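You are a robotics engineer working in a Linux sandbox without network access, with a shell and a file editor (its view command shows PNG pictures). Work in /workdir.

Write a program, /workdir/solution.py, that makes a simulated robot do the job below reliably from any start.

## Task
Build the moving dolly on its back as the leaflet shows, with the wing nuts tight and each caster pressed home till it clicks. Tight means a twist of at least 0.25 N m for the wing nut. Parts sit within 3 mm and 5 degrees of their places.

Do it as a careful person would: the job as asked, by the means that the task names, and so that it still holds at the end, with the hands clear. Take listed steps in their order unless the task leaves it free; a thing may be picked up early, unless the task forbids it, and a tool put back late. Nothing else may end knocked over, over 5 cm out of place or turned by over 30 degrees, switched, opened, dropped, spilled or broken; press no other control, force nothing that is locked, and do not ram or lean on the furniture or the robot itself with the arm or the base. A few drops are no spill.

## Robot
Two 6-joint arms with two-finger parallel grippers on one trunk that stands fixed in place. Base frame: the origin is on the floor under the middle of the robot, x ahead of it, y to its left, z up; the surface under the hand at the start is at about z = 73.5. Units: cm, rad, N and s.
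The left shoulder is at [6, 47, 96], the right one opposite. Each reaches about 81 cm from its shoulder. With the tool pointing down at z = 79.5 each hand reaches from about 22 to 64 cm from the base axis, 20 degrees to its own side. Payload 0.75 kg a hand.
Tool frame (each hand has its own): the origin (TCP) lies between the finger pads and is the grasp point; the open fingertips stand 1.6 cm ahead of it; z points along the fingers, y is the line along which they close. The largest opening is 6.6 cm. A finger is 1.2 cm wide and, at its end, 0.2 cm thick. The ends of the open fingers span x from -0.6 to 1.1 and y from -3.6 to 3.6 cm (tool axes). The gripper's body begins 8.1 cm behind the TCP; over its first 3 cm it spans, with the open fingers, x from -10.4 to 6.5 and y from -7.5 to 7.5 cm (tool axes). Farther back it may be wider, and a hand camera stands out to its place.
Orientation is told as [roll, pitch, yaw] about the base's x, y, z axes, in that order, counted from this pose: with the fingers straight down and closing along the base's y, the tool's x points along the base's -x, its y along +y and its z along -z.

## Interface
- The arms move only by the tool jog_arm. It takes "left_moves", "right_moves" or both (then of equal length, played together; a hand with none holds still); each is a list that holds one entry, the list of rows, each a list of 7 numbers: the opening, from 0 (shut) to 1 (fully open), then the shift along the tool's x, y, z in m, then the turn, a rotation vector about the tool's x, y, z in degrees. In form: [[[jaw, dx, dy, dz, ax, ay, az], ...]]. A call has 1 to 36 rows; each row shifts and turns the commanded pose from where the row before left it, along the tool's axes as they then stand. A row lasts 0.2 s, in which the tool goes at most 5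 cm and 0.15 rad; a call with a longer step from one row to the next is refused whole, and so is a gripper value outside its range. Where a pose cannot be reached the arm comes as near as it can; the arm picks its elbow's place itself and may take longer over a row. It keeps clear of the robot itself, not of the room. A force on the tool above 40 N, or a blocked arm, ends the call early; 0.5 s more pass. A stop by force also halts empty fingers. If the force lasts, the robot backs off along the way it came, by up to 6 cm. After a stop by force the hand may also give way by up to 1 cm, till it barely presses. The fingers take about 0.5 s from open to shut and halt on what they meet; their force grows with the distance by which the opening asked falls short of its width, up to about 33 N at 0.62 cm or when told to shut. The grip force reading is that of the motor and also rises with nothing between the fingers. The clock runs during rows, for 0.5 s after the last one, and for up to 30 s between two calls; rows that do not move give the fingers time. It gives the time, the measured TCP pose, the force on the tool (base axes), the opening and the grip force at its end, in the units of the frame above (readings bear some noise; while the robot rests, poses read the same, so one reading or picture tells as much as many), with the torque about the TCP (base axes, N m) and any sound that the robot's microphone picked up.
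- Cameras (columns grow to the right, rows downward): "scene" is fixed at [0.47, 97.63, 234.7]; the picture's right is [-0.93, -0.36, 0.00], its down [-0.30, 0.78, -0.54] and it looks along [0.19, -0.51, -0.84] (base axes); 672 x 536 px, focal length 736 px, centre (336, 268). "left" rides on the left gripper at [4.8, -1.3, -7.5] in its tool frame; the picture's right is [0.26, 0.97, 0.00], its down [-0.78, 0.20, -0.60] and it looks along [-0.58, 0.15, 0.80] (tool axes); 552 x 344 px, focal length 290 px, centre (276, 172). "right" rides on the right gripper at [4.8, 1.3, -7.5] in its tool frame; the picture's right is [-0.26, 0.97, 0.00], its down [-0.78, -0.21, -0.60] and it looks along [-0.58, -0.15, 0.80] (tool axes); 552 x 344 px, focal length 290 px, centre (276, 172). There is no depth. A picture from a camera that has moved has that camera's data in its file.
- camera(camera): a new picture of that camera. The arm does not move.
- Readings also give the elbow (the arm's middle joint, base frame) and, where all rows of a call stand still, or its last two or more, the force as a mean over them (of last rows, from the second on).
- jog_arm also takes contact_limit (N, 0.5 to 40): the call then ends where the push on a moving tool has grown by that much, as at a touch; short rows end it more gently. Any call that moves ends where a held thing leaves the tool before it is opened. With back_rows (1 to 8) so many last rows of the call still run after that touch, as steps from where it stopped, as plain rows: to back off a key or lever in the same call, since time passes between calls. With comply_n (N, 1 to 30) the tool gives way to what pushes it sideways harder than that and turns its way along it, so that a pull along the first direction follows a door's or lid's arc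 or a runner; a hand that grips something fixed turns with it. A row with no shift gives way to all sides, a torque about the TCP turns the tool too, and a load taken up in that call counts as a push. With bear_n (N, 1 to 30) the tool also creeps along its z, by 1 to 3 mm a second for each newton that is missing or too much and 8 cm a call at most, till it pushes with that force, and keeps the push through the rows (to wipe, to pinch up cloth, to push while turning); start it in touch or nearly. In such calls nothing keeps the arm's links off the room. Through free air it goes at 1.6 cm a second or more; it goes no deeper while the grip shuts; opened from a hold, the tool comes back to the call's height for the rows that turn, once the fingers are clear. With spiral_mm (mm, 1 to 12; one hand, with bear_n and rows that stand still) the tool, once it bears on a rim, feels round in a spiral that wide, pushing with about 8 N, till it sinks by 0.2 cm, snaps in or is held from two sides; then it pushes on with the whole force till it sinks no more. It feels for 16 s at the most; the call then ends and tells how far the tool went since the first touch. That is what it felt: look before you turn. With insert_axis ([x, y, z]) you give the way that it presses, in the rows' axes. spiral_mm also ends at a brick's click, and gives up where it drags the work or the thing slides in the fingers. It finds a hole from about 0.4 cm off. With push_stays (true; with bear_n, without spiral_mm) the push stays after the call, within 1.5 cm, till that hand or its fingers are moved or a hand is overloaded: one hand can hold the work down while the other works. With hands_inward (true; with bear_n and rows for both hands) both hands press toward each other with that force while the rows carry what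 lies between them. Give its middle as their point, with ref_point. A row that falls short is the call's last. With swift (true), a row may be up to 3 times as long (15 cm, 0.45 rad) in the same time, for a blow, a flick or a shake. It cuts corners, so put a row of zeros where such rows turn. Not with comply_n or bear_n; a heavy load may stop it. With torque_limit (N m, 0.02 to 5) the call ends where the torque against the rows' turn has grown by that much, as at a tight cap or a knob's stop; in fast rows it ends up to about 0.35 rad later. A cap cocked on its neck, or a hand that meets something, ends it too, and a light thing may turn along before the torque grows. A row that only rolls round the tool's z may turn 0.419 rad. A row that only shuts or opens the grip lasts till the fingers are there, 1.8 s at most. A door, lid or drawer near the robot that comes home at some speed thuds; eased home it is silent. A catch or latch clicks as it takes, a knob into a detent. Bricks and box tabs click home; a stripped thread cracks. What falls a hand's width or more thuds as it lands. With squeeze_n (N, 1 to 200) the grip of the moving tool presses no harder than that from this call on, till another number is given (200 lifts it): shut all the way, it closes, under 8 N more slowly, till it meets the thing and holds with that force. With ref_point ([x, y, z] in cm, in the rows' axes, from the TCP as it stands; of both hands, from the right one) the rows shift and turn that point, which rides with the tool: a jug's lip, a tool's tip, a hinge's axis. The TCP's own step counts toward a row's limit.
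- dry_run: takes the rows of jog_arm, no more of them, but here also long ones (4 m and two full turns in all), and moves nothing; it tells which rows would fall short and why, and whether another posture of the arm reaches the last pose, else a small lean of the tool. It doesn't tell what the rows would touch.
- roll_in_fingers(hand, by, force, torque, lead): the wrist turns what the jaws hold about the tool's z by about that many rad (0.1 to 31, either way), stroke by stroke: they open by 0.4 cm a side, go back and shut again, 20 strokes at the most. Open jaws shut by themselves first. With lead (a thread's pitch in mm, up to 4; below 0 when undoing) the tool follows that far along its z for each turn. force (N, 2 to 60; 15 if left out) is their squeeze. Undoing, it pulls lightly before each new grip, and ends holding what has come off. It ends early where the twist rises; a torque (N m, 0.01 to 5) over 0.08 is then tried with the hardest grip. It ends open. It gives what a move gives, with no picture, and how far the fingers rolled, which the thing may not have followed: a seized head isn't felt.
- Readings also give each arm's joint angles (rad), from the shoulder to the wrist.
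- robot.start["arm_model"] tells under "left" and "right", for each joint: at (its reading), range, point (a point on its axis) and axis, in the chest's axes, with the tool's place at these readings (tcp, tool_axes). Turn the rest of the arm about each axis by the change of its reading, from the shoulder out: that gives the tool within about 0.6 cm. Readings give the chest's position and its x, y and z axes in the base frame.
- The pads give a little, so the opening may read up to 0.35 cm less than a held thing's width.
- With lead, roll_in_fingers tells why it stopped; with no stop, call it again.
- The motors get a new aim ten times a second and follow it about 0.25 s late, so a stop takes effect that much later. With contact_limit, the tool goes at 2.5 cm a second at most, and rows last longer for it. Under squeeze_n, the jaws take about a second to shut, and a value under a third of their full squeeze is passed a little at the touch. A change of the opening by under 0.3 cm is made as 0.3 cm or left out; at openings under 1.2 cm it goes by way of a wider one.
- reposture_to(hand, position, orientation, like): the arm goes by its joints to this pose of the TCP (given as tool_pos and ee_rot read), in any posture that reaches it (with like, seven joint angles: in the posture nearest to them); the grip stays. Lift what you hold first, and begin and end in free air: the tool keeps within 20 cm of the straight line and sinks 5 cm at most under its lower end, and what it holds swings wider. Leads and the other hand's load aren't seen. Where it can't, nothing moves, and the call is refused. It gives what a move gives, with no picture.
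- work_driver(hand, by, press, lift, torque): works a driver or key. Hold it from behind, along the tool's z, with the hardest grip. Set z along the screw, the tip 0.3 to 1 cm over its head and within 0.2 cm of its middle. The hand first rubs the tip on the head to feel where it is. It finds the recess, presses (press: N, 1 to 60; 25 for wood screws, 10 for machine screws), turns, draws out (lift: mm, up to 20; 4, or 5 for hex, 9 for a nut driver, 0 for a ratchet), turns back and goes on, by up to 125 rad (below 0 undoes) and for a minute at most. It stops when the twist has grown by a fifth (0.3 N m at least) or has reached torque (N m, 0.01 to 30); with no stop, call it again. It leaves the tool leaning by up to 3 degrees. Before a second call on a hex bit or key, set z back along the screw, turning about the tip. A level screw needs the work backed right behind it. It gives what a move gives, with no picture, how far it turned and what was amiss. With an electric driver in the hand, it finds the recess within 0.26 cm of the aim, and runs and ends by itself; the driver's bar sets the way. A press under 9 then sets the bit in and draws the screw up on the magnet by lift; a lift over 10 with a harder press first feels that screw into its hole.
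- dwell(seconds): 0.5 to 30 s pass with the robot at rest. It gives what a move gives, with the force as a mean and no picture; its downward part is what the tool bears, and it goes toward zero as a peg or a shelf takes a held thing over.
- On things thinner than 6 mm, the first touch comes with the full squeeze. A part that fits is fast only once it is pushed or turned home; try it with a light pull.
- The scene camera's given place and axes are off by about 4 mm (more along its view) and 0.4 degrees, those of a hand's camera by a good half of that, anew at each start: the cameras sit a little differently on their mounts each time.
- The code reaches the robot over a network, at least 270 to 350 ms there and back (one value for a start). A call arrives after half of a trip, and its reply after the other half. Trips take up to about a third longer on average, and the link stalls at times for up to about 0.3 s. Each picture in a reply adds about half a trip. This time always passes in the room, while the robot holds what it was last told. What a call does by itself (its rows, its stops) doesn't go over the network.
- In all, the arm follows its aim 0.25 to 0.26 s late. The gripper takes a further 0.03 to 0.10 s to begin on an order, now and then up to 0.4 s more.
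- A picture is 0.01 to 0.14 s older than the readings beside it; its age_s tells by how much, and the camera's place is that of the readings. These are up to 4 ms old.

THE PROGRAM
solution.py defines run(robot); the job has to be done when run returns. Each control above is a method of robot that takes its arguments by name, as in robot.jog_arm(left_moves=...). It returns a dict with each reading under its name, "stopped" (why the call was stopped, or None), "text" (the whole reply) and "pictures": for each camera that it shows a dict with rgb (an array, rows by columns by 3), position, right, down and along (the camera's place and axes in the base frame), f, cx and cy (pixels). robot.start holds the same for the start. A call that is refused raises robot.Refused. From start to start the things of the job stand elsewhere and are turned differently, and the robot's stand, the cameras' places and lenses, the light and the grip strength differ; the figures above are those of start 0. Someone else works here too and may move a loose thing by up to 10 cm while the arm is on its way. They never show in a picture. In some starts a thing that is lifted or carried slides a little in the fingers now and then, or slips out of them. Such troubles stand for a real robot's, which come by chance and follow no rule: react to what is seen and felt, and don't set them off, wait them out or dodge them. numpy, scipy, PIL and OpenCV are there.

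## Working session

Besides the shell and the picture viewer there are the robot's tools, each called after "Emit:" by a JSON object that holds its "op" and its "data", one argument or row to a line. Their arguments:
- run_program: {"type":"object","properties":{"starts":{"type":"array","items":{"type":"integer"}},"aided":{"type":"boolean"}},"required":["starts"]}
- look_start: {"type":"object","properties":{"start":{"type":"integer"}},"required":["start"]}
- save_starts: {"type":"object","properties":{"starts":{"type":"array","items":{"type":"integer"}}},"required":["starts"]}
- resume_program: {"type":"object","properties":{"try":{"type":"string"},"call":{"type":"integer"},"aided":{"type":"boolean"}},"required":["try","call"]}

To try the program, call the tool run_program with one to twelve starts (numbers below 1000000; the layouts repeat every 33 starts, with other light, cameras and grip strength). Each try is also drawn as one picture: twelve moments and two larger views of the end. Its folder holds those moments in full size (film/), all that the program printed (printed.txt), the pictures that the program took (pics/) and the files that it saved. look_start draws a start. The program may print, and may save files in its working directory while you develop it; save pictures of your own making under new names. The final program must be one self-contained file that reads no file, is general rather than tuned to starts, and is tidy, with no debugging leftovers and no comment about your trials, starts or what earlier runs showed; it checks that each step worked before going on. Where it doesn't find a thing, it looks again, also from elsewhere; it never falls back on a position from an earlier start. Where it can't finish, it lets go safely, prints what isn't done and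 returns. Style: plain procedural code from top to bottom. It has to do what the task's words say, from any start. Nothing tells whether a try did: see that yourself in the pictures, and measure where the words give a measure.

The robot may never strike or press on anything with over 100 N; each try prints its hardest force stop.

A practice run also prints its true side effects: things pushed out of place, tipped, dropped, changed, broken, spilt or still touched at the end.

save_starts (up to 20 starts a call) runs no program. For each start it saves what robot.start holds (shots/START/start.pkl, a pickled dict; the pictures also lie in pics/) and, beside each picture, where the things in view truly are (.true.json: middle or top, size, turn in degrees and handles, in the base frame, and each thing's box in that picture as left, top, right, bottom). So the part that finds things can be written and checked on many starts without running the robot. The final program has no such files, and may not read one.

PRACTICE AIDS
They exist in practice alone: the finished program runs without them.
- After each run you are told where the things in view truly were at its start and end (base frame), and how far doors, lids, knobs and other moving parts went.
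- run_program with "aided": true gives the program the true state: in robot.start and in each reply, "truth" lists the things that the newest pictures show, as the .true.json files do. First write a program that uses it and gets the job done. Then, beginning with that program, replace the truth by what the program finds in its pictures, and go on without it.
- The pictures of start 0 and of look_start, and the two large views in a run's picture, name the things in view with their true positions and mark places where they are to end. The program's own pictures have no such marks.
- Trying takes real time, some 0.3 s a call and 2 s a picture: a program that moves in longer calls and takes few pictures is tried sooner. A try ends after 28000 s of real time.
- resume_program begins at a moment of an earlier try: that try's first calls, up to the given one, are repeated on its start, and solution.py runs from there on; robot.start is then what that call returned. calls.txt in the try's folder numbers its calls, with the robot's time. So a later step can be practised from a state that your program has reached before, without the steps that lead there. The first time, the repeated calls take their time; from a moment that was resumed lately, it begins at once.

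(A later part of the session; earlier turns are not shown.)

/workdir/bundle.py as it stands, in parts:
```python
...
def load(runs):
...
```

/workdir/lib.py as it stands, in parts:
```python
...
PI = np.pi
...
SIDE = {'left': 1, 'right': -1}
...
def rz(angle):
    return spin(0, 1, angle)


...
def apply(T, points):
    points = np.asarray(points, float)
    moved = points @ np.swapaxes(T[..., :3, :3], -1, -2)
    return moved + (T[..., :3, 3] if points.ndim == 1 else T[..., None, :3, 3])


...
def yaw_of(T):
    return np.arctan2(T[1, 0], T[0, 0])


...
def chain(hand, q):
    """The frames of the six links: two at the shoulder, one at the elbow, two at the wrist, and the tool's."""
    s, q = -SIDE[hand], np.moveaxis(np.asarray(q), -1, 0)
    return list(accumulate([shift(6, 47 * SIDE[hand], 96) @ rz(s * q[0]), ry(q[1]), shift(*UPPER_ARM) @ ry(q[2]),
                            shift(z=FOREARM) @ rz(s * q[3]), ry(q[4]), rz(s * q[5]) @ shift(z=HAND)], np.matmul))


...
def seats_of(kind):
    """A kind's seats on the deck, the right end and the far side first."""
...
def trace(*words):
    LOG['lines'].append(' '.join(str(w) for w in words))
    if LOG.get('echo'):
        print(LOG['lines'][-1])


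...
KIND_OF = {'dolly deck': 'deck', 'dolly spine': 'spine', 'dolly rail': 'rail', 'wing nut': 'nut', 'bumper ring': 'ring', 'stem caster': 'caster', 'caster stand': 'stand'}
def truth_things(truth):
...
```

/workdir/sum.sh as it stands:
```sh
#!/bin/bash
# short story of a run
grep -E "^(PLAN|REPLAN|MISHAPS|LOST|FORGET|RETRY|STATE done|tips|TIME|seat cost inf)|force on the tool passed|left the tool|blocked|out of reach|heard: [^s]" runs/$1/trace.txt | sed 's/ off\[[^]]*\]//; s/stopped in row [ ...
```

```bash
cd /workdir; for r in 023_start0 023_start15 023_start17 022_start12 021_start3; do echo == $r; grep -n "STATE nut" runs/$r/trace.txt | head -8; done; n=$(grep -n "STATE nut" runs/023_start0/trace.txt | head -1 | cut -d: -f1); sed -n "$((n-22)),$((n+28))p" runs/023_start0/trace.txt | cut -c1-200
```

```text
== 023_start0
527:STATE nut4 in call 194
658:STATE nut5 in call 273
1347:STATE nut5 in call 504
1607:STATE nut5 in call 586
1848:STATE nut5 in call 668
== 023_start15
548:STATE nut4 in call 190
684:STATE nut5 in call 273
869:STATE nut6 in call 379
1042:STATE nut7 in call 483
== 023_start17
637:STATE nut4 in call 255
765:STATE nut5 in call 332
936:STATE nut6 in call 432
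1143:STATE nut7 in call 552
== 022_start12
305:STATE nut4 in call 119
474:STATE nut5 in call 218
657:STATE nut6 in call 323
834:STATE nut7 in call 426
== 021_start3
297:STATE nut4 in call 121
491:STATE nut5 in call 220
673:STATE nut6 in call 321
891:STATE nut7 in call 444
   r428 [50.19 -24.26 75.40] off[0.01 -0.02 0.00] w1.55/34 F[-6 -4 2] Mz-0.01 [0.9 -1.0] 
   r429 [50.22 -24.19 79.77] off[-0.07 -0.03 -0.25] w1.55/33 F[0 0 -5] Mz0.03 [-1.0 -1.1] 
view 85 grip nut 0.87/46
slid 1 [-0.03, -0.01, -0.01, 0.01, -0.01, -0.0]
seat cost 0.9
travel right 0 0.25 1.33 25
   r436 [46.40 -16.61 83.67] off[-0.17 -0.15 0.03] w1.55/33 F[-8 -5 -1] Mz-0.01 [0.7 -1.1] 
view 86 grip nut 0.86/72
slid 1 [-0.02, 0.0, 0.03, 0.01, 0.0, -0.0]
view 87 assembly deck 0.64/25 spine 1.00/3 rail 1.00/63 rail 0.00/0
deck moved [0.075, 0.01, 0.102, 0.001, 0.0, 0.001]
   r438 [46.57 -16.46 82.19] off[-0.01 0.02 -0.00] w1.55/33 F[-6 -6 1] Mz0.03 [1.0 -1.0] 
view 88 grip nut 0.76/74
slid 1 [0.0, -0.0, -0.0, 0.0, -0.0, -0.0]
view 89 assembly deck 1.00/11 spine 1.00/3 rail 0.98/47 rail 0.00/0
deck moved [-0.027, 0.004, 0.072, 0.0, 0.0, -0.0]
   r440 [46.68 -16.34 81.64] off[0.01 0.00 0.06] w1.55/33 F[-4 -2 1] Mz-0.01 [0.7 -0.7] 
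nudged [0.09 0.11 0.15]
   r441 [46.68 -16.40 81.34] off[0.09 0.07 0.09] w1.55/33 F[3 2 0] Mz0.01 [0.3 0.8] 
nudged [0.1  0.05 0.05]
   r442 [46.64 -16.43 81.20] off[0.05 0.03 0.04] w1.55/33 F[3 2 1] Mz0.01 [0.5 1.0] 
nudged [0.06 0.03 0.06]
STATE nut4 in call 194
   r445 [46.51 -16.41 80.75] off[0.00 -0.00 0.14] w1.40/33 F[3 1 10] Mz-0.06 [1.6 1.9] 
nudged [-0.07  0.05  0.11]
lower [-0.075, 0.035, 0.609, 0.01, -0.001, 0.012] 7.6
   r449 [46.53 -16.30 80.68] off[0.11 -0.04 0.13] w1.40/33 F[-1 -2 8] Mz0.03 [1.5 1.5] 
started [-0.003, 0.072, 0.547, -0.039, 0.024, 2.555] 5.4
   r450 [46.52 -16.30 80.69] off[0.00 0.00 0.00] w1.40/33 F[-2 -2 2] Mz-0.02 [1.0 0.6] 
   r452 [46.55 -16.27 80.68] off[0.02 0.01 0.00] w5.78/0 F[4 3 0] Mz0.01 [0.2 1.0] 
view 90 assembly deck 0.41/10 spine 0.74/1 rail 0.91/87 rail 0.00/0
deck moved [-0.055, -0.058, 0.038, -0.001, 0.0, 0.003]
view 91 nut nut 0.83/86
nut [0.007, -0.039, -0.054, 0.007, -0.001, -0.359] height 0.53
   r454 [46.60 -16.26 81.10] off[0.06 0.06 -0.01] w5.78/0 F[-4 -3 -1] Mz-0.01 [0.2 -1.0] 
nudged [0.06 0.1  0.03]
   r455 [46.64 -16.25 81.20] off[-0.01 -0.01 -0.00] w5.78/0 F[-1 -0 -2] Mz0.02 [-0.1 -0.6] 
   r458 [46.56 -16.46 81.20] off[-0.01 -0.01 0.00] w5.78/0 F[-2 -1 -1] Mz0.00 [0.3 -0.4] 
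   r461 [46.76 -16.54 81.25] off[-0.02 -0.13 0.00] w2.70/1 F[-2 -2 -2] Mz0.05 [0.1 -0.8] 
stroke 0 height 0.53 False
   r462 [46.74 -16.40 81.31] off[-0.04 -0.05 -0.00] w2.67/0 F[-5 -4 -1] Mz0.03 [0.4 -1.0] 
   r464 [46.76 -16.38 81.34] off[-0.06 -0.06 -0.00] w5.78/0 F[-1 -1 -1] Mz0.04 [0.1 -0.5] 
   r465 [46.55 -16.34 81.08] off[0.04 -0.00 0.05] w5.78/0 F[6 5 -1] Mz-0.02 [-0.5 1.0] 
nudged [0.   0.01 0.01]
   r466 [46.54 -16.35 81.07] off[0.00 0.00 0.00] w5.78/0 F[3 3 0] Mz0.02 [0.2 0.8] 
   r470 [46.52 -16.48 81.08] off[-0.00 0.00 -0.00] w5.78/0 F[0 0 -1] Mz0.00 [0.1 -0.1] 
   r473 [46.56 -16.53 81.07] off[0.01 -0.01 0.00] w2.70/1 F[-0 -0 -1] Mz0.07 [0.0 -0.4] 
stroke 1 height 0.46 False
   r474 [46.60 -16.51 81.08] off[0.02 -0.02 0.00] w2.67/0 F[-1 -0 0] Mz-0.03 [0.3 -0.1] 
   r476 [46.60 -16.50 81.09] off[0.02 -0.02 0.00] w5.78/0 F[1 0 -0] Mz0.03 [0.2 0.1] 
   r479 [46.52 -16.51 81.16] off[-0.01 -0.01 0.00] w5.78/0 F[-2 -1 0] Mz0.04 [0.5 -0.2] 
```

```bash
cd /workdir; for r in 023_start0 023_start15 023_start17 022_start12; do echo == $r; awk '/STATE nut/{p=1} /^stroke 0/{p=0} p&&/^(lower|started|nut |STATE)/{print}' runs/$r/trace.txt | cut -c1-120; done
```

```text
== 023_start0
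STATE nut4 in call 194
lower [-0.075, 0.035, 0.609, 0.01, -0.001, 0.012] 7.6
started [-0.003, 0.072, 0.547, -0.039, 0.024, 2.555] 5.4
nut [0.007, -0.039, -0.054, 0.007, -0.001, -0.359] height 0.53
STATE nut5 in call 273
lower [-0.192, -0.177, 0.588, -0.007, 0.001, 0.009] 3.2
started [-0.237, 0.532, 0.546, 0.043, -0.064, 2.554] 12.8
nut [-0.006, 0.006, -0.009, -0.0, -0.001, -0.278] height 0.58
STATE nut5 in call 504
lower [-0.871, -0.261, 1.52, -0.038, 0.077, -0.01] 35.8
started [-0.698, 1.559, 0.95, -0.155, -0.056, -2.99] 0.1
nut [-0.03, -0.003, -0.02, -0.001, -0.001, 0.322] height 0.63
STATE nut5 in call 586
lower [0.233, 0.303, 2.008, 0.043, -0.027, 0.017] 1.9
lower [0.25, 0.314, 2.018, 0.044, -0.026, 0.017] 2.8
started [-0.191, 0.192, 2.081, -0.047, -0.016, 2.569] 0.4
nut [-0.006, 0.036, 0.007, -0.002, -0.0, -0.277] height 0.66
STATE nut5 in call 668
lower [-0.137, 0.057, 0.477, 0.041, 0.034, 0.036] 6.8
started [3.268, 0.476, -0.238, -0.087, -1.536, 2.025] 9.8
nut [0.015, 0.012, -0.019, -0.001, -0.002, -0.323] height -0.02
== 023_start15
STATE nut4 in call 190
lower [-0.227, -0.078, 0.691, -0.022, 0.008, -0.012] -1.0
lower [-0.231, -0.091, 0.691, -0.022, 0.008, -0.012] 2.0
lower [-0.282, -0.095, 0.622, -0.025, 0.012, -0.011] 3.6
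started [0.567, -0.518, 0.475, -0.005, 0.145, 2.562] -3.0
nut [0.112, 0.038, 0.054, -0.002, 0.008, 0.015] height 0.58
STATE nut5 in call 273
lower [0.06, -0.012, 0.561, 0.006, -0.006, 0.004] 0.0
lower [0.052, -0.024, 0.55, 0.006, -0.006, 0.004] 6.0
started [-0.073, 0.147, 0.523, 0.067, 0.014, 2.551] 6.7
nut [0.013, -0.079, 0.008, 0.002, 0.002, 0.029] height 0.58
STATE nut6 in call 379
lower [-0.031, -0.021, 0.533, -0.002, 0.0, 0.006] 5.1
started [0.025, -0.017, 0.51, -0.027, 0.007, 2.55] 2.6
nut [-0.021, -0.07, 0.047, -0.0, -0.0, -0.008] height 0.54
STATE nut7 in call 483
lower [0.03, -0.042, 0.604, 0.006, -0.0, -0.009] 4.5
started [-0.475, 0.075, 0.528, 0.32, -0.039, 2.517] -0.6
nut [0.038, -0.05, 0.007, -0.004, 0.005, 0.024] height 0.54
== 023_start17
STATE nut4 in call 255
lower [-0.097, -0.054, 0.567, -0.006, -0.001, 0.002] 1.7
lower [-0.087, -0.05, 0.557, -0.004, -0.001, 0.002] 6.8
started [0.082, -0.138, 0.517, -0.004, 0.016, 2.551] 5.7
nut [-0.087, 0.051, 0.035, -0.001, -0.003, -0.091] height 0.55
STATE nut5 in call 332
lower [-0.073, 0.036, 0.636, 0.003, 0.007, 0.002] -4.2
lower [-0.073, 0.036, 0.646, 0.003, 0.007, 0.002] -2.2
lower [-0.072, 0.026, 0.586, 0.003, 0.007, 0.002] -1.1
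lower [-0.071, 0.036, 0.476, 0.003, 0.007, 0.002] 2.7
started [0.228, -0.07, 0.421, 0.038, -0.033, 2.557] 4.0
nut [0.05, -0.073, 0.085, 0.0, 0.004, 0.39] height 0.56
STATE nut6 in call 432
lower [0.127, 0.0, 0.471, 0.008, -0.01, 0.005] -1.0
lower [0.127, 0.0, 0.471, 0.008, -0.01, 0.005] 4.3
started [-0.111, -0.016, 0.407, 0.018, 0.012, 2.556] 5.5
nut [0.051, 0.024, 0.124, -0.006, -0.001, 0.019] height 0.52
STATE nut7 in call 552
lower [0.08, 0.075, 0.607, 0.003, -0.006, 0.005] 6.0
started [-0.03, 0.031, 0.544, 0.019, 0.011, 2.558] 8.0
nut [-0.009, -0.029, 0.038, 0.004, -0.005, 0.009] height 0.59
== 022_start12
STATE nut4 in call 119
lower [-0.143, 0.054, 0.542, 0.014, -0.017, 0.008] 1.0
lower [-0.13, 0.054, 0.533, 0.013, -0.019, 0.008] 2.6
started [-0.085, 0.006, 0.562, -0.035, -0.046, 2.565] -2.1
nut [-0.008, -0.115, -0.082, -0.0, 0.002, 0.003] height 0.56
STATE nut5 in call 218
lower [0.004, -0.073, 0.648, 0.012, -0.012, -0.001] 2.2
lower [-0.004, -0.089, 0.638, 0.01, -0.012, -0.002] 3.7
started [-0.033, -0.077, 0.569, 0.011, -0.027, 2.554] 2.1
nut [-0.02, 0.033, -0.105, -0.003, -0.001, -0.385] height 0.52
STATE nut6 in call 323
lower [0.02, 0.002, 0.762, -0.0, 0.001, 0.001] 6.7
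started [0.241, -0.038, 0.711, -0.014, 0.001, 2.549] 5.4
nut [-0.011, -0.068, -0.101, 0.001, -0.002, -0.029] height 0.55
STATE nut7 in call 426
lower [0.102, 0.089, 0.653, 0.0, -0.001, 0.003] 2.4
lower [0.099, 0.074, 0.642, -0.002, -0.001, 0.003] 8.7
started [0.222, 0.074, 0.521, -0.051, -0.014, 2.55] 9.2
nut [0.044, -0.1, 0.005, 0.003, -0.0, 0.007] height 0.52
```

```bash
cd /workdir; n=658; sed -n "$((n-16)),$((n+22))p" runs/023_start0/trace.txt | cut -c1-170; grep -h "^view.* nut nut" runs/023_start0/trace.txt | awk '{printf "%s:%s ", $2,$5}'; echo; for r in 023_start15 023_start17 022_start12 021_start3; do grep -h "^view.* nut nut" runs/$r/trace.txt | awk '{printf "%s ", $5}'; echo; done
```

```text
view 103 grip nut 0.81/46
slid 1 [-0.04, 0.01, -0.01, 0.0, 0.0, -0.0]
seat cost 0.9
travel right 0 0 0.17 15
   r619 [38.07 -16.96 83.81] off[-0.08 -0.07 0.10] w1.55/34 F[-5 -6 0] Mz-0.04 [1.0 -1.1] 
view 104 grip nut 0.88/71
slid 1 [-0.01, -0.01, 0.01, 0.0, -0.0, -0.03]
view 105 assembly deck 0.95/7 spine 1.00/41 rail 0.92/77 rail 0.00/0
deck moved [0.026, -0.023, 0.125, 0.0, 0.001, 0.003]
   r621 [38.17 -16.81 82.39] off[-0.06 0.01 0.02] w1.55/33 F[0 -0 2] Mz-0.03 [0.7 0.5] 
view 106 grip nut 0.83/76
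slid 1 [0.0, -0.0, -0.0, 0.0, -0.0, -0.0]
view 107 assembly deck 1.00/1 spine 1.00/39 rail 0.95/79 rail 0.00/0
deck moved [0.021, 0.031, 0.091, 0.0, 0.0, -0.001]
   r623 [38.17 -16.89 81.54] off[-0.03 0.03 0.06] w1.55/33 F[-5 -5 1] Mz0.04 [0.7 -1.2] 
nudged [-0.03  0.03  0.07]
STATE nut5 in call 273
   r626 [38.36 -16.75 80.71] off[0.24 0.23 0.28] w1.55/32 F[-0 -0 6] Mz-0.07 [1.3 1.3] 
nudged [0.18 0.19 0.09]
lower [-0.192, -0.177, 0.588, -0.007, 0.001, 0.009] 3.2
   r630 [38.49 -17.41 80.67] off[0.24 -0.36 0.20] w1.45/33 F[-5 -7 16] Mz0.07 [2.1 1.6] 
started [-0.237, 0.532, 0.546, 0.043, -0.064, 2.554] 12.8
   r631 [38.60 -17.32 80.84] off[-0.00 0.00 -0.00] w1.45/33 F[-5 -4 0] Mz0.00 [0.8 -1.0] 
   r633 [38.62 -17.26 80.91] off[-0.04 -0.04 0.00] w5.85/0 F[1 -1 -1] Mz0.05 [0.2 0.0] 
view 108 assembly deck 0.00/0 spine 1.00/16 rail 0.88/72 rail 0.00/0
deck moved [-0.12, -0.028, 0.035, -0.0, -0.0, 0.003]
view 109 nut nut 0.19/90
nut [-0.006, 0.006, -0.009, -0.0, -0.001, -0.278] height 0.58
   r635 [38.59 -17.36 85.03] off[-0.04 -0.07 -0.36] w5.85/0 F[0 -1 -4] Mz0.04 [-0.9 -1.1] 
MISHAPS 1
travel right 0 0 2.0 5
   r637 [31.51 -13.94 88.67] off[-0.00 -0.00 -0.00] w6.55/0 F[4 6 -1] Mz-0.06 [-0.8 1.0] 
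refit nut [ 43.68 -24.46  73.51] by 0.12 share 1.00 match 0.94 seen 61 doubt 0.12 lean 0
refit caster [ 43.71 -31.34  75.66] by 0.27 share 0.42 match 0.98 seen 67 doubt 0.37 lean 99
view 110 take_in 
travel right 0 0 2.0 5
   r640 [27.44 -18.06 97.32] off[-0.03 0.07 -0.19] w6.55/0 F[1 2 -4] Mz0.03 [-1.0 -1.0] 
refit ring [ 23.76 -34.74  74.19] by 0.12 share 1.00 match 0.98 seen 63 doubt 0.08 lean 0
refit caster [ 38.89 -32.52  75.48] by 0.06 share 1.00 match 0.88 seen 165 doubt 0.14 lean 93
91:0.83/86 93:0.76/89 95:0.76/89 97:0.74/91 109:0.19/90 216:0.12/73 255:0.14/91 294:0.23/53 
0.86/87 0.80/90 0.61/92 0.74/90 0.72/96 0.74/88 0.69/88 0.70/90 0.66/96 0.83/98 0.86/98 0.79/99 0.80/102 0.79/101 0.76/102 0.65/102 
0.83/90 0.76/88 0.75/90 0.68/92 0.73/93 0.75/87 0.76/87 0.75/91 0.82/98 0.84/98 0.84/101 0.80/100 0.79/97 0.68/99 0.73/98 0.65/100 
0.85/91 0.81/94 0.78/91 0.68/96 0.87/90 0.75/90 0.75/92 0.73/97 0.60/100 0.79/98 0.68/101 0.64/104 0.82/103 0.67/101 0.68/101 0.76/100 
0.64/89 0.75/90 0.74/92 0.73/94 0.73/90 0.63/87 0.67/89 0.71/94 0.81/97 0.65/98 0.83/98 0.83/99 0.79/101 0.76/96 0.64/102 0.73/98 
```

```bash
cd /workdir; n=$(grep -n "^tips" runs/023_start19/trace.txt | head -1 | cut -d: -f1); sed -n "$((n-1)),$((n+24))p" runs/023_start19/trace.txt | cut -c1-150; echo; grep -n "^tips" runs/023_start17/trace.txt; n=$(grep -n "^tips" runs/023_start17/trace.txt | head -1 | cut -d: -f1); sed -n "$((n-1)),$((n+75))p" runs/023_start17/trace.txt | grep -v "^view\|^travel\|^refit\|^nudged" | cut -c1-130
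```

```text
view 50 inspect spine 1.00/118
tips left 1.6140081083603466 11.999999999999966
travel left 0 0 0.94 27
   l339 [51.71 12.01 81.73] off[-0.10 0.06 -0.02] w6.60/0 F[-8 6 2] Mz-0.05 [1.0 -0.6] 
view 51 assembly deck 0.86/83 spine 0.62/116
deck moved [-0.01, -0.023, 0.054, -0.0, -0.001, -0.001]
   l341 [51.83 11.94 81.74] off[0.01 -0.01 0.00] w0.00/26 F[-2 1 2] Mz-0.02 [1.0 0.7] 
   l343 [51.65 11.24 78.72] off[-0.13 0.10 0.14] w0.00/26 F[-10 7 2] Mz-0.08 [1.0 -1.0] 
   l345 [51.71 10.92 77.70] off[0.08 -0.05 0.24] w0.00/26 F[-5 4 2] Mz-0.05 [1.0 -0.0] 
nudged [ 0.16 -0.13  0.26]
   l346 [51.55 11.02 77.27] off[0.08 -0.04 0.01] w0.00/26 F[6 -4 -1] Mz-0.05 [-0.1 0.8] 
nudged [ 0.   -0.03 -0.17]
   l347 [51.47 11.04 77.19] off[-0.04 0.04 -0.17] w0.00/26 F[-8 5 -0] Mz0.04 [0.3 -1.1] 
nudged [-0.09 -0.01 -0.25]
   l351 [49.17 12.08 78.22] off[1.68 0.93 0.48] w0.00/26 F[18 -8 -1] Mz0.04 [-0.1 1.7] 
   l352 [49.26 12.16 78.26] off[0.03 0.04 0.00] w0.00/26 F[6 -4 -1] Mz-0.07 [-0.2 1.0] 
   l354 [49.41 13.05 82.59] off[0.11 -0.15 -0.04] w0.00/26 F[10 -7 -3] Mz0.06 [-1.0 1.1] 
   l356 [49.31 13.28 82.57] off[0.06 0.01 -0.00] w6.59/0 F[10 -7 -4] Mz-0.04 [-1.1 0.7] 
travel left 0 0 1.67 5
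   l358 [45.52 15.23 93.76] off[0.00 -0.09 0.04] w6.59/0 F[10 -7 -1] Mz-0.01 [-1.1 1.1] 
view 52 assembly deck 0.96/139 spine 1.00/106
deck moved [-0.496, 1.892, -0.008, 0.001, 0.0, 0.002]
STATE done1 call 114
PLAN rail [47.12 53.75 73.5 ] left cost 4.5 width 4.6 roll 0.00 lean 32 None
travel left 0 0 1.72 24
   l365 [48.36 50.66 80.45] off[0.00 -0.17 -0.03] w6.59/0 F[2 0 2] Mz0.08 [0.9 1.1] 

277:tips right 2.796021699903693 11.999999999999966
294:tips left 1.1878526432573107 24.000000000000007
316:tips left 0.4175685438494231 11.999999999999966
336:tips left 0.4078806673707646 11.999999999999966
356:tips left 0.40777072400945014 11.999999999999966
1844:tips left 0.1315953347528201 0.0
PLAN spine [18.63  1.34 74.32] left cost inf width 3.0 roll 0.00 lean 0 None
tips right 2.796021699903693 11.999999999999966
   r251 [23.88 -0.27 80.48] off[0.17 0.06 0.17] w6.60/0 F[-1 -2 2] Mz-0.03 [0.9 0.4] 
deck moved [-0.079, -0.067, 0.001, -0.0, 0.0, 0.006]
   r253 [23.87 -0.29 80.43] off[-0.01 -0.02 0.01] w0.00/22 F[-1 -1 2] Mz0.04 [0.9 0.5] 
   r255 [22.98 -0.44 76.91] off[0.16 0.13 0.08] w0.00/22 F[0 0 3] Mz0.09 [1.1 1.0] 
   r256 [22.66 -0.33 75.86] off[0.00 0.00 0.00] w0.00/22 F[-0 -1 3] Mz0.09 [1.1 0.8] 
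   r260 [23.29 0.30 75.81] off[-3.23 0.81 -0.02] w0.00/22 F[-15 -16 8] Mz-0.19 [1.6 -0.9] 
   r261 [23.33 0.25 75.89] off[-0.04 -0.10 0.01] w0.00/22 F[-3 -7 0] Mz-0.05 [0.5 -1.0] 
   r263 [24.31 0.19 79.82] off[-0.09 -0.17 -0.43] w0.00/22 F[-0 1 -5] Mz-0.05 [-1.0 -1.1] 
   r264 [24.41 0.31 80.12] off[-0.03 -0.06 0.01] w6.57/0 F[0 1 -4] Mz0.03 [-0.8 -1.0] 
   r267 [39.89 -5.64 93.71] off[-0.08 -0.04 0.02] w6.57/0 F[7 10 0] Mz-0.02 [-1.0 0.9] 
deck moved [-0.312, -2.45, 0.074, -0.002, 0.001, -0.015]
tips left 1.1878526432573107 24.000000000000007
   r275 [27.08 -51.92 100.13] off[0.13 -0.01 0.12] w6.57/0 F[6 -2 1] Mz0.00 [-1.1 1.1] 
   l282 [21.35 1.34 81.25] off[0.02 0.02 -0.01] w6.60/0 F[-3 6 2] Mz-0.07 [0.9 -0.8] 
moved [ 0.08  0.08  0.01  0.    0.   -0.01]
   l284 [21.43 1.22 81.22] off[0.04 0.02 0.01] w0.00/23 F[-3 6 2] Mz0.02 [1.0 -0.6] 
   l286 [20.09 1.52 78.41] off[0.21 0.06 0.14] w0.00/22 F[1 -0 2] Mz-0.09 [0.9 0.8] 
   l287 [19.48 1.41 77.17] off[0.06 -0.06 0.05] w0.00/23 F[2 -1 2] Mz-0.08 [1.0 1.0] 
   l289 [19.47 1.42 77.06] off[0.06 -0.20 0.93] w0.00/23 F[-3 7 17] Mz0.07 [2.2 2.0] 
   l291 [21.03 1.12 77.05] off[-0.80 -0.48 0.45] w0.00/23 F[-6 6 9] Mz0.03 [1.6 1.2] 
   l292 [21.05 1.12 77.05] off[0.00 0.00 0.00] w0.00/23 F[1 -0 0] Mz0.09 [0.5 0.6] 
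   l294 [22.92 1.09 81.17] off[0.00 0.03 -0.19] w0.00/23 F[1 -1 -4] Mz0.09 [-1.0 -1.0] 
   l296 [23.00 1.04 81.28] off[0.00 0.00 -0.00] w6.57/0 F[0 0 -3] Mz0.06 [-0.7 -1.0] 
   l298 [28.96 1.29 89.28] off[-0.01 0.01 -0.02] w6.57/0 F[0 -2 -4] Mz0.03 [-1.0 -1.0] 
moved [-0.52  0.13  0.06  0.   -0.    0.07]
MISHAPS 2
PLAN spine [20.07  0.9  74.4 ] left cost inf width 3.0 roll 0.00 lean 1 None
tips left 0.4175685438494231 11.999999999999966
   l301 [21.24 0.63 81.47] off[-0.13 -0.25 -0.23] w6.57/0 F[4 -9 -3] Mz-0.03 [-1.0 0.8] 
moved [-0.01 -0.08  0.17  0.   -0.   -0.  ]
   l303 [21.27 0.67 81.64] off[0.01 -0.03 -0.00] w0.00/24 F[3 -6 -4] Mz-0.06 [-0.9 0.3] 
   l305 [20.88 1.11 78.57] off[0.11 0.00 0.13] w0.00/24 F[2 -0 2] Mz-0.02 [0.8 0.7] 
   l306 [20.60 0.99 77.54] off[-0.05 0.11 0.06] w0.00/24 F[-3 6 2] Mz-0.08 [1.0 -0.8] 
   l308 [20.58 1.04 76.98] off[0.08 -0.23 0.50] w0.00/24 F[-0 2 10] Mz-0.01 [1.6 1.6] 
   l309 [20.87 0.74 76.98] off[-0.67 -0.49 0.51] w0.00/24 F[-5 8 10] Mz0.03 [1.7 1.3] 
   l310 [20.95 0.72 76.98] off[-0.01 0.03 0.00] w0.00/23 F[-2 4 1] Mz0.06 [0.9 -0.2] 
   l312 [22.11 0.47 81.49] off[0.09 -0.16 -0.07] w0.00/24 F[-0 -0 -4] Mz0.06 [-0.9 -1.0] 
   l314 [22.19 0.47 81.56] off[0.01 -0.01 -0.01] w6.57/0 F[1 -1 -6] Mz0.02 [-1.1 -1.2] 
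   l316 [25.59 0.91 91.00] off[-0.06 0.07 -0.10] w6.57/0 F[0 -1 -4] Mz-0.04 [-1.0 -1.1] 
moved [-0.29  0.42 -0.14  0.    0.   -0.  ]
MISHAPS 4
PLAN spine [20.45  0.58 74.44] left cost inf width 3.0 roll 0.00 lean 1 None
tips left 0.4078806673707646 11.999999999999966
   l319 [21.86 0.74 81.97] off[0.03 -0.12 0.44] w6.57/0 F[1 -2 2] Mz-0.04 [0.8 1.0] 
moved [-0.01 -0.03  0.13  0.   -0.   -0.  ]
   l321 [21.83 0.88 81.75] off[-0.02 0.04 0.00] w0.00/24 F[-2 4 1] Mz0.06 [0.8 -0.3] 
   l323 [21.37 0.43 78.75] off[0.10 -0.20 0.21] w0.00/24 F[0 -1 2] Mz-0.03 [0.8 0.8] 
   l324 [21.02 0.48 77.49] off[0.06 -0.15 0.18] w0.00/24 F[1 -1 2] Mz-0.06 [0.9 0.9] 
   l326 [20.96 0.65 76.98] off[0.10 -0.23 0.64] w0.00/23 F[1 -1 9] Mz-0.01 [1.6 1.8] 
   l327 [21.22 0.52 77.00] off[-0.65 -0.44 0.61] w0.00/23 F[-5 7 8] Mz0.04 [1.5 1.1] 
   l328 [21.26 0.52 76.99] off[0.00 0.00 0.00] w0.00/24 F[4 -7 2] Mz-0.05 [0.9 1.5] 
   l330 [22.13 0.49 81.71] off[-0.16 0.07 -0.17] w0.00/23 F[-1 -0 -4] Mz0.05 [-0.8 -1.0] 
   l332 [22.31 0.47 81.86] off[-0.03 -0.02 0.01] w6.57/0 F[2 -4 -3] Mz-0.06 [-0.9 -0.1] 
   l334 [26.20 0.43 91.11] off[0.09 0.02 -0.08] w6.57/0 F[0 -1 -3] Mz0.00 [-0.7 -0.8] 
```

```bash
cd /workdir; ls; cat t_plan.py | head -60
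```

```text
base.py
build.py
bundle.py
lib.py
mock.py
mont.py
old
pics
plot.py
res.py
runs
shapes.py
shots
solution.py
src
start0
sub.py
sum.sh
t_a.py
t_b.py
t_c.py
t_d.py
t_e.py
t_f.py
t_g.py
t_h.py
t_i.py
t_p.py
t_plan.py
truth.py
v
vis.py
from lib import *
import sys,glob
def state_of(s):
    f=sorted(glob.glob(f'runs/0[1-9][0-9]_start{s}/trace.pkl'))
    for f in f[::-1]:
        st=pickle.load(open(f,'rb'))['states'] or {}
        if 'surveyed' in st and not f.startswith('runs/018'): return pickle.loads(st['surveyed'])
    return pickle.load(open(f'v/state{s}.pkl','rb'))
if __name__=='__main__':
  for s in map(int,sys.argv[1:]):
    STATE.update(state_of(s))
    t0=time.time(); out=[]
    for kind in STEPS:
        for seat in seats_of(kind):
            things=loose(kind); word=''
            for leg in range(4):
                m=best_move(things,seat); t=m['thing']
                if not np.isfinite(m['cost']):
                    word+='FAIL%s'%('seat' if np.isinf(seat_costs(room_for(),kind,seat).min()) else t['T'][:2,3].round()); t.update(T=STATE['deck']['T']@seat,seat=seat); break
                word+=m['hand'][0]+('%.0f'%m['cost'] if leg==0 else '')+('/' if m['roll'] else '')+('*' if kind in('nut','caster') and m['width'] in (4.22,1.94) else '')
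                if m['place'] is None: t.update(T=STATE['deck']['T']@seat,seat=seat); break
                t['T']=m['place']; things=[t]
            out.append(word)
        out.append('|')
    print(s,' '.join(out),'%.0fs'%(time.time()-t0),flush=True)
```

```bash
cd /workdir; cat > /tmp/a.py <<'E'
import sys; sys.path.insert(0,'/workdir')
from lib import *
np.set_printoptions(precision=3)
for run,t0,t1 in (('023_start19',345,353),('023_start17',255,262),('023_start17',288,292)):
    for r in pickle.load(open(f'runs/{run}/trace.pkl','rb'))['raw']:
        if t0<=r['t']<=t1:
            hand=r['hand']; links=chain(hand,r['q']); wrist,tool=links[3][:3,3],links[5][:3,3]
            tq=np.array([(T[:3,2]*SIDE[hand] if k in (0,3,5) else -T[:3,1])@(r['M']+np.cross(wrist-T[:3,3],r['F'])/100) for k,T in enumerate(links)])
            print(hand,'%.0f'%r['t'],'q',r['q'].round(2),'lag',r['expected']-r['q'],'F',r['F'],'M',r['M'],'tq',tq.round(2))
E
python3 /tmp/a.py; grep -n "truly\|dolly deck" runs/023_start19/*.txt | head -5; ls runs/023_start19
```

```text
left 346 q [0.6  0.99 0.95 0.24 1.14 1.87] lag [0.    0.    0.    0.    0.005 0.   ] F [ 6.5 -4.5 -1.1] M [ 0.15  0.1  -0.05] tq [-0.1  -0.84  0.38  0.08 -0.17  0.02]
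left 347 q [0.6  0.99 0.95 0.24 1.14 1.87] lag [ 0.     0.    -0.006  0.     0.006  0.   ] F [-8.3  4.7 -0.4] M [-0.04 -0.11  0.04] tq [-0.39 -0.05 -1.03  0.01  0.12 -0.01]
left 351 q [0.6  0.84 1.21 0.26 0.98 1.88] lag [0.031 0.    0.017 0.    0.007 0.   ] F [17.7 -8.3 -0.9] M [0.06 0.03 0.04] tq [ 1.75 -0.84  2.38  0.01 -0.04 -0.05]
left 352 q [0.6  0.84 1.21 0.26 0.98 1.87] lag [ 0.001  0.     0.    -0.001  0.     0.   ] F [ 6.  -4.5 -1.3] M [ 0.14  0.07 -0.07] tq [-0.24 -0.94  0.56  0.1  -0.14  0.05]
right 256 q [ 1.15  0.83  1.32  0.24  1.1  -2.08] lag [0. 0. 0. 0. 0. 0.] F [-0.3 -0.8  3.1] M [-0.2   0.07  0.09] tq [-0.06  1.38  0.43  0.06 -0.22  0.04]
right 260 q [ 1.14  0.88  1.21  0.23  1.19 -2.11] lag [-0.06   0.    -0.004 -0.01  -0.018 -0.016] F [-15.1 -15.6   8.5] M [ 0.15 -0.15 -0.19] tq [-3.67  4.58 -0.67 -0.03  0.24 -0.15]
right 261 q [ 1.14  0.88  1.21  0.23  1.2  -2.11] lag [ 0.     0.     0.     0.001 -0.005  0.   ] F [-3.  -6.6  0.1] M [ 0.19 -0.03 -0.05] tq [ 0.05  0.2  -0.87 -0.07  0.18 -0.  ]
left 289 q [ 1.15  0.81  1.36  0.35  1.21 -2.21] lag [ 0.     0.019  0.     0.    -0.009 -0.005] F [-3.3  7.3 16.7] M [-0.13 -0.05  0.07] tq [ 0.07  8.52  2.89 -0.05  0.15 -0.02]
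left 291 q [ 1.12  0.85  1.3   0.33  1.25 -2.22] lag [-0.018  0.009  0.    -0.004  0.    -0.001] F [-6.3  6.3  9.4] M [-0.14  0.03  0.03] tq [-1.49  4.9   1.12 -0.09  0.1   0.03]
calls.txt
f001.jpg
f002.jpg
f003.jpg
f004.jpg
f005.jpg
f006.jpg
f007.jpg
f008.jpg
f009.jpg
f010.jpg
f011.jpg
f012.jpg
f013.jpg
f014.jpg
f015.jpg
f016.jpg
f017.jpg
f018.jpg
f019.jpg
f020.jpg
f021.jpg
f022.jpg
f023.jpg
f024.jpg
f025.jpg
f026.jpg
f027.jpg
f028.jpg
f029.jpg
f030.jpg
f031.jpg
f032.jpg
f033.jpg
f034.jpg
f035.jpg
f036.jpg
f037.jpg
f038.jpg
f039.jpg
f040.jpg
f041.jpg
f042.jpg
f043.jpg
f044.jpg
f045.jpg
f046.jpg
f047.jpg
f048.jpg
f049.jpg
f050.jpg
f051.jpg
f052.jpg
f053.jpg
f054.jpg
f055.jpg
f056.jpg
f057.jpg
f058.jpg
f059.jpg
f060.jpg
f061.jpg
f062.jpg
f063.jpg
f064.jpg
f065.jpg
f066.jpg
f067.jpg
f068.jpg
f069.jpg
f070.jpg
f071.jpg
f072.jpg
f073.jpg
f074.jpg
f075.jpg
f076.jpg
f077.jpg
f078.jpg
f079.jpg
f080.jpg
f081.jpg
film
film.png
pics
printed.txt
solution.py
trace.pkl
trace.txt
```

```bash
cd /workdir; ls shots | tr '\n' ' '; cat truth.py | head -30; cat > /tmp/b.py <<'E'
import sys,json,glob; sys.path.insert(0,'/workdir')
from lib import *
for s in range(33):
    f=glob.glob(f'shots/{s}/pics/*scene*.true.json')
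    if not f: print(s,'none'); continue
    d=json.load(open(f[0])); d=d if isinstance(d,list) else d.get('things',d)
    th=truth_things([t for t in d if t['name'] in KIND_OF])
    deck=[t for t in th if t['kind']=='deck'][0]['T']; deck=deck@rz(PI*(yaw_of(deck)>0))
    sp=[t for t in th if t['kind']=='spine'][0]['T']
    out=[]
    for seat in seats_of('nut'):
        p=(deck@seat)[:2,3]; out.append(min(np.hypot(*(p-[6,47*k])) for k in (1,-1)))
    print(s,deck[:2,3].round(1),round(np.degrees(yaw_of(deck))),'studs',np.round(out,1),'spine',sp[:2,3].round(1),round(np.degrees(yaw_of(sp))),'gap %.1f'%(-apply(inv(deck),sp[:3,3])[1]-14))
E
python3 /tmp/b.py
```

```text
0 1 10 11 12 13 14 15 16 17 18 19 2 20 21 22 23 24 25 26 27 28 29 3 30 31 32 4 5 6 7 8 9 import json,pickle
def things(s):
    T={}
    for c in ['scene','left','right']:
        for t in json.load(open(f'/workdir/shots/{s}/pics/000_{c}.true.json'))['things']:
            T[(t['name'],tuple(t['centre']))]=t
    return [T[k] for k in sorted(T)]
0 [41.8 -0.2] -87 studs [50.9 44.2 49.5 43.5] spine [22.9  0.3] -89 gap 4.8
1 [41.1  2.8] -91 studs [51.2 45.2 48.3 41.6] spine [22.8  4.4] -91 gap 4.3
2 [43.2 -0.1] -90 studs [51.3 44.8 51.4 44.9] spine [21.7 -9.6] -90 gap 7.5
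3 [47.  3.] -90 studs [56.2 49.7 52.8 45.9] spine [28.   5.4] -85 gap 5.0
4 [41.6  9.7] -91 studs [56.2 50.8 45.1 37.8] spine [23.3  9.2] -92 gap 4.3
5 [43.9  2.7] -89 studs [53.8 47.4 50.1 43.4] spine [23.5  4. ] -86 gap 6.4
6 [42.9 10.5] -81 studs [60.4 53.7 43.1 36.6] spine [22.5 11. ] -93 gap 6.1Traceback (most recent call last):
  File "/tmp/b.py", line 9, in <module>
    sp=[t for t in th if t['kind']=='spine'][0]['T']
       ~~~~~~~~~~~~~~~~~~~~~~~~~~~~~~~~~~~~~^^^
IndexError: list index out of range
```

```bash
cd /workdir; sed -i "s/^    f=glob.*/    import truth; th=truth_things([t for t in truth.things(s) if t['name'] in KIND_OF])/; /if not f:/d; /d=json.load/d; /^    th=truth_things/d; s/sp=\[t for t in th if t\['kind'\]=='spine'\]\[0\]\['T'\]/sp=([t['T'] for t in th if t['kind']=='spine']+[np.eye(4)])[0]/" /tmp/b.py; python3 /tmp/b.py
```

```text
0 [41.8 -0.2] -87 studs [50.9 44.2 49.5 43.5] spine [22.9  0.3] -89 gap 4.8
1 [41.1  2.8] -91 studs [51.2 45.2 48.3 41.6] spine [22.8  4.4] -91 gap 4.3
2 [43.2 -0.1] -90 studs [51.3 44.8 51.4 44.9] spine [21.7 -9.6] -90 gap 7.5
3 [47.  3.] -90 studs [56.2 49.7 52.8 45.9] spine [28.   5.4] -85 gap 5.0
4 [41.6  9.7] -91 studs [56.2 50.8 45.1 37.8] spine [23.3  9.2] -92 gap 4.3
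5 [43.9  2.7] -89 studs [53.8 47.4 50.1 43.4] spine [23.5  4. ] -86 gap 6.4
6 [42.9 10.5] -81 studs [60.4 53.7 43.1 36.6] spine [22.5 11. ] -93 gap 6.1
7 [39.8  0.9] -92 studs [48.7 42.8 48.6 42.1] spine [0. 0.] 0 gap 25.7
8 [42. -2.] -90 studs [49.2 42.6 51.6 45.4] spine [23.9 -1.3] -95 gap 4.1
9 [42.4  6.1] -85 studs [55.9 49.4 45.9 39.5] spine [22.6 -0.1] -93 gap 6.3
10 [42.5  3.1] -87 studs [53.5 47.  48.2 41.8] spine [22.8  3.7] -94 gap 5.6
11 [43.8  3.4] -86 studs [55.  48.3 48.8 42.4] spine [21.6 11.6] -91 gap 7.6
12 [47.5  4.7] -85 studs [59.  52.1 51.  44.4] spine [29.7  5.8] -92 gap 3.6
13 [43.1  2.6] -98 studs [50.8 45.5 52.1 44.6] spine [22.8  2.3] -91 gap 6.1
14 [41.6 10.6] -91 studs [56.9 51.5 44.7 37.3] spine [23.4 10.8] -87 gap 4.2
15 [44.1 -6. ] -86 studs [50.  42.6 54.7 49.2] spine [23.9 -5.8] -83 gap 6.1
16 [44.8 11.4] -94 studs [58.9 53.8 48.2 40.4] spine [26.3 14.2] -92 gap 4.7
17 [36.1 -0.3] -91 studs [45.3 39.6 46.3 40.3] spine [18.4  1.7] -90 gap 3.7
18 [44.5  5.8] -92 studs [55.4 49.6 49.8 42.6] spine [23.2  3.7] -95 gap 7.2
19 [48.6 10.6] -94 studs [61.2 55.6 52.  44.1] spine [27.3  6. ] -92 gap 6.9
20 [42.6  0.7] -84 studs [53.  45.9 48.8 43.1] spine [21.7  2.2] -90 gap 6.6
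21 [43.5  6.2] -84 studs [57.1 50.4 46.5 40.1] spine [21.7 -3.6] -89 gap 8.7
22 [49.6  1.1] -90 studs [57.2 50.4 56.  49.1] spine [27.3 -0.7] -89 gap 8.3
23 [48.2  0. ] -84 studs [57.2 49.8 53.8 47.7] spine [26.6  0.1] -89 gap 7.5
24 [37.9 -0.8] -84 studs [48.3 41.5 46.1 41. ] spine [19.   0.2] -91 gap 4.7
25 [40.8  4.9] -88 studs [53.1 47.  46.  39.5] spine [22.  -2.1] -90 gap 5.0
26 [42.1  4.4] -90 studs [53.2 47.2 47.9 41.1] spine [24.1  4.8] -95 gap 4.0
27 [43.2  0.1] -88 studs [52.  45.3 50.7 44.5] spine [22.8 -4.2] -89 gap 6.5
28 [43.9 15.4] -96 studs [60.7 56.3 46.5 38.4] spine [25.9 18.5] -90 gap 4.2
29 [41.   4.1] -90 studs [52.2 46.2 47.2 40.5] spine [24.3  3.7] -89 gap 2.7
30 [42.4  0.5] -94 studs [49.9 44.  51.5 44.6] spine [22.1  4.9] -93 gap 6.6
31 [44.9  5.3] -94 studs [54.9 49.2 51.  43.6] spine [27.   3.1] -93 gap 3.7
32 [48.9  8.1] -90 studs [60.8 54.6 52.1 44.7] spine [29.6 11.8] -100 gap 5.3
```

```bash
cd /workdir; n=$(grep -n "force on the tool passed" runs/023_start17/trace.txt | head -1 | cut -d: -f1); sed -n "$((n-12)),$((n+8))p" runs/023_start17/trace.txt | cut -c1-190; echo;  n=$(grep -n "force on the tool passed" runs/023_start15/trace.txt | head -1 | cut -d: -f1); sed -n "$((n-16)),$((n+8))p" runs/023_start15/trace.txt | cut -c1-190
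```

```text
view 116 grip nut 0.88/68
slid 1 [-0.0, -0.0, 0.01, 0.0, -0.0, -0.02]
view 117 assembly deck 0.51/2 rail 0.00/0 rail 0.95/81 spine 1.00/45
deck moved [-0.15, -0.033, 0.06, -0.0, 0.0, 0.006]
   r747 [32.25 -16.59 82.35] off[-0.12 -0.16 0.00] w1.53/30 F[-3 -5 2] Mz-0.05 [1.0 -1.0] 
view 118 grip nut 0.81/72
slid 1 [0.0, -0.0, 0.0, 0.0, 0.0, -0.0]
view 119 assembly deck 1.00/1 rail 0.00/0 rail 0.96/76 spine 0.98/44
deck moved [0.014, -0.005, 0.057, 0.0, 0.0, 0.0]
   r749 [32.13 -16.59 81.56] off[0.04 0.05 0.09] w1.53/30 F[1 1 3] Mz-0.06 [1.0 1.1] 
nudged [0.03 0.06 0.07]
STATE nut5 in call 332
   r751 [32.18 -16.68 80.77] off[0.04 0.05 0.17] w1.44/30 F[-0 -1 -1] Mz-0.03 [0.1 -0.2] stopped in row 6 (right hand): the force on the tool passed its limit at 40 N (the readings are from 
nudged [ 0.07 -0.04  0.14]
lower [-0.073, 0.036, 0.636, 0.003, 0.007, 0.002] -4.2
   r753 [32.18 -16.68 80.78] off[-0.01 -0.01 -0.00] w1.44/29 F[2 0 1] Mz0.02 [0.5 0.8] 
lower [-0.073, 0.036, 0.646, 0.003, 0.007, 0.002] -2.2
   r754 [32.17 -16.67 80.72] off[-0.06 -0.07 -0.00] w1.44/30 F[0 -1 2] Mz0.06 [0.8 0.3] 
lower [-0.072, 0.026, 0.586, 0.003, 0.007, 0.002] -1.1
   r756 [32.17 -16.68 80.61] off[-0.08 -0.11 -0.00] w1.44/30 F[-0 -1 6] Mz0.00 [1.2 1.1] 
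lower [-0.071, 0.036, 0.476, 0.003, 0.007, 0.002] 2.7

MISHAPS 1
PLAN nut [ 25.68 -35.75  73.5 ] right cost 9.4 width 1.7 roll 0.00 lean 20 [35.41  0.42 75.34]
travel right 0 0 0.31 14
   r872 [26.53 -37.50 79.44] off[-0.06 0.01 -0.07] w6.60/0 F[5 1 -4] Mz0.07 [-1.0 1.0] 
refit nut [ 25.61 -35.73  73.49] by 0.07 share 1.00 match 0.86 seen 57 doubt 0.02 lean 0
refit caster [ 33.9  -30.68  75.5 ] by 0.10 share 0.45 match 0.92 seen 75 doubt 0.05 lean 94
view 119 take_in 
view 120 refit nut 0.86/58
moved [ 0.    0.   -0.02  0.   -0.   -0.  ]
   r875 [26.23 -37.00 77.71] off[0.01 -0.11 0.00] w3.10/0 F[2 -1 2] Mz0.08 [0.7 0.8] 
view 121 refit nut 0.87/60
moved [-0.01 -0.02 -0.01 -0.   -0.    0.  ]
   r877 [26.05 -36.45 76.51] off[0.02 0.00 0.02] w3.10/0 F[-0 -1 3] Mz0.10 [1.0 0.3] 
nudged [-0.01  0.04  0.01]
   r879 [25.77 -36.07 75.24] off[-0.05 0.02 0.02] w3.10/0 F[-3 -2 4] Mz0.10 [1.0 -1.1] 
nudged [-0.08  0.03 -0.03]
   r880 [25.88 -36.05 75.38] off[0.04 -0.03 0.13] w1.46/33 F[-0 1 3] Mz-0.10 [1.0 0.4] stopped in row 1 (right hand): the force on the tool passed its limit at 48 N (the readings are from af
   r882 [26.00 -36.03 79.95] off[0.06 0.05 -0.00] w1.43/33 F[-1 1 -6] Mz-0.05 [-1.0 -1.1] 
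view 122 grip nut 0.80/46
slid 7 [0.29, -0.15, 0.06, 0.15, 0.0, -0.42]
travel right 0 0.25 0.67 14
   r886 [35.48 -0.30 80.48] off[-0.02 -0.03 0.29] w1.43/33 F[-5 -7 1] Mz-0.07 [1.0 -1.0] 
view 123 grip nut 0.78/72
slid 1 [0.01, 0.0, -0.01, -0.01, 0.0, 0.02]
   r888 [35.59 -0.32 78.16] off[-0.01 -0.08 -0.05] w1.43/32 F[-6 -6 3] Mz0.08 [1.1 -0.8] 
```

```bash
cd /workdir; ./sum.sh 023_start17 | sed -n '14,200p'; echo; ./sum.sh 023_start15
```

```text
PLAN spine [21.14 0.15 74.43] left cost 15.6 width 3.0 roll -0.25 lean 1
 l368 [22.55 0.54 79.24] w3.78/0 F[0 -2 2] Mz-0.05 [0.9 1.1] left hand out of reach, approached as far as the arm can: row 2 
done1 call 171
PLAN rail [31.63 37.67 73.49] left cost 6.7 width 4.6 lean 10 [28.49 -0.2 75.26]
PLAN rail [28.5 -0.07 75.42] right cost 0.8 width 4.6 lean 0
done2 call 209
PLAN rail [39.55 26.53 73.58] left cost 3.1 width 4.6 lean 10
done3 call 237
PLAN nut [ 49.18 -25.63 73.5 ] right cost 0.4 width 1.7 lean 0
FORGET nut [ 49.18 -25.63 73.51]
MISHAPS 1
PLAN nut [ 55.39 -31.11 73.5 ] right cost 0.8 width 1.7 lean 0
done4 call 318
PLAN nut [ 32.83 -25.46 73.5 ] right cost 0.8 width 1.7 lean 0
 r751 [32.18 -16.68 80.77] w1.44/30 F[-0 -1 -1] Mz-0.03 [0.1 -0.2] the force on the tool passed its limit at 40 N 
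done5 call 399
PLAN nut [ 25.1 -26.43 73.46] right cost 6.8 width 1.7 lean 10 [28.5 0.12 75.29]
PLAN nut [28.5 0.02 75.3 ] left cost 0.4 width 1.7 lean 0
done6 call 502
PLAN nut [ 55.2 -24.91 73.51] right cost 8.0 width 1.7 lean 10 [28.53 0.16 75.34]
PLAN nut [28.65 0.07 75.32] left cost 0.5 width 1.7 lean 0
MISHAPS 1
PLAN nut [28.47 0.16 75.33] left cost 0.5 width 1.7 lean 0
done7 call 619
PLAN ring [ 45.03 -34.01 74.19] right cost 0.4 width 5.6 lean 0
done8 call 645
PLAN ring [ 29.38 -34.07 74.2 ] right cost 0.8 width 5.6 lean 10
done9 call 669
PLAN ring [ 67.09 -36.76 74.18] right cost 7.9 width 5.6 lean 20 [28.42 0.14 76.02]
PLAN ring [28.69 0.06 76.1 ] left cost 0.2 width 5.6 lean 0
done10 call 710
PLAN ring [ 21.08 -33.7 74.24] right cost 8.5 width 5.6 lean 32 [28.57 0.03 76.01]
PLAN ring [46.14 -7.89 75.97] left cost 3.6 width 5.6 lean 32
done11 call 753
PLAN caster [ 26.54 -43.62 76.93] right cost 0.6 width 5.0 lean 21
done12 call 784
PLAN caster [38.48 28.01 74.28] left cost 2.8 width 5.0 lean 23
FORGET caster [38.48 28.01 74.28]
MISHAPS 1
PLAN caster [ 34.37 -49.96 75.48] right cost 5.9 width 5.0 roll -0.13 lean 44
done13 call 816
PLAN caster [ 46.77 -57.21 75.43] right cost 13.6 width 5.0 roll 0.25 lean 40
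seat cost inf
MISHAPS 1
PLAN caster [ 45.97 -26.05 75.39] right cost 8.8 width 5.0 lean 46
seat cost inf
MISHAPS 2
PLAN caster [ 45.76 -26.21 75.39] right cost 8.7 width 5.0 lean 46
 r1877 [46.49 16.52 83.69] w4.83/30 F[0 2 14] Mz0.04 [1.9 2.4] right hand out of reach, approached as far as the arm can: row
tips left 0.1315953347528201 0.0
done14 call 893
PLAN caster [ 24.9 -55.31 75.53] right cost 15.7 width 5.0 roll 0.25 lean 40
RETRY
seat cost inf
MISHAPS 1
PLAN caster [ 40.61 -32.57 75.35] right cost 7.1 width 5.0 lean 46
done15 call 953
TIME cpu 187 jog 2131 camera 156

PLAN spine [23.83 -5.96 74.24] right cost 4.8 width 3.0 roll -0.13 lean 0
done1 call 103
PLAN rail [45.88 22.23 73.45] left cost 6.0 width 4.6 lean 0 [35.28 0.35 75.28]
PLAN rail [35.38 0.51 75.39] right cost 0.5 width 4.6 lean 0
done2 call 146
PLAN rail [44.83 39.71 73.5 ] left cost 0.4 width 4.6 lean 0
done3 call 173
PLAN nut [ 60.95 -56.06 73.5 ] right cost 0.5 width 1.7 lean 0
done4 call 259
PLAN nut [ 40.06 -30.08 73.51] right cost 1.1 width 1.7 lean 0
done5 call 344
PLAN nut [ 62.87 -38.39 73.47] right cost 6.8 width 1.7 lean 10 [35.41 0.42 75.34]
FORGET nut [ 62.87 -38.39 73.51]
MISHAPS 1
PLAN nut [ 25.68 -35.75 73.5 ] right cost 9.4 width 1.7 lean 20 [35.41 0.42 75.34]
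 r880 [25.88 -36.05 75.38] w1.46/33 F[-0 1 3] Mz-0.10 [1.0 0.4] the force on the tool passed its limit at 48 N 
MISHAPS 1
PLAN nut [35.47 0.43 75.35] left cost 1.3 width 1.7 lean 0
done6 call 448
PLAN nut [ 67.83 -38.11 73.51] right cost 14.6 width 1.7 lean 20 [24. -2. 73.51]
PLAN nut [23.65 -1.86 73.56] left cost 5.7 width 4.2 roll 0.13 lean 0
done7 call 548
PLAN ring [ 55.91 -39.99 74.17] right cost 0.4 width 5.6 lean 0
done8 call 574
PLAN ring [ 46.86 -32.1 74.18] right cost 0.6 width 5.6 lean 0
done9 call 598
PLAN ring [ 39.02 -40.72 74.18] right cost 6.9 width 5.6 lean 10 [24. -2. 74.2]
PLAN ring [24.11 -1.98 74.25] left cost 0.6 width 5.6 lean 10
done10 call 641
PLAN ring [ 70.21 -43. 74.14] right cost 2.7 width 5.6 lean 20
done11 call 666
PLAN caster [ 33.23 -52.58 75.37] right cost 0.4 width 5.0 lean 6
done12 call 699
PLAN caster [ 22.24 -54.62 75.46] right cost 6.6 width 5.0 roll -0.13 lean 44
done13 call 730
PLAN caster [ 34.7 -60.28 75.45] right cost 8.8 width 5.0 roll -0.13 lean 44
done14 call 763
PLAN caster [ 33.9 -30.68 75.5 ] right cost 16.8 width 5.0 lean 9 [ 39.85 -14.26 77.24]
PLAN caster [ 40.08 -14.11 77.28] right cost 4.3 width 5.0 lean 45
done15 call 810
TIME cpu 220 jog 1817 camera 128
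```

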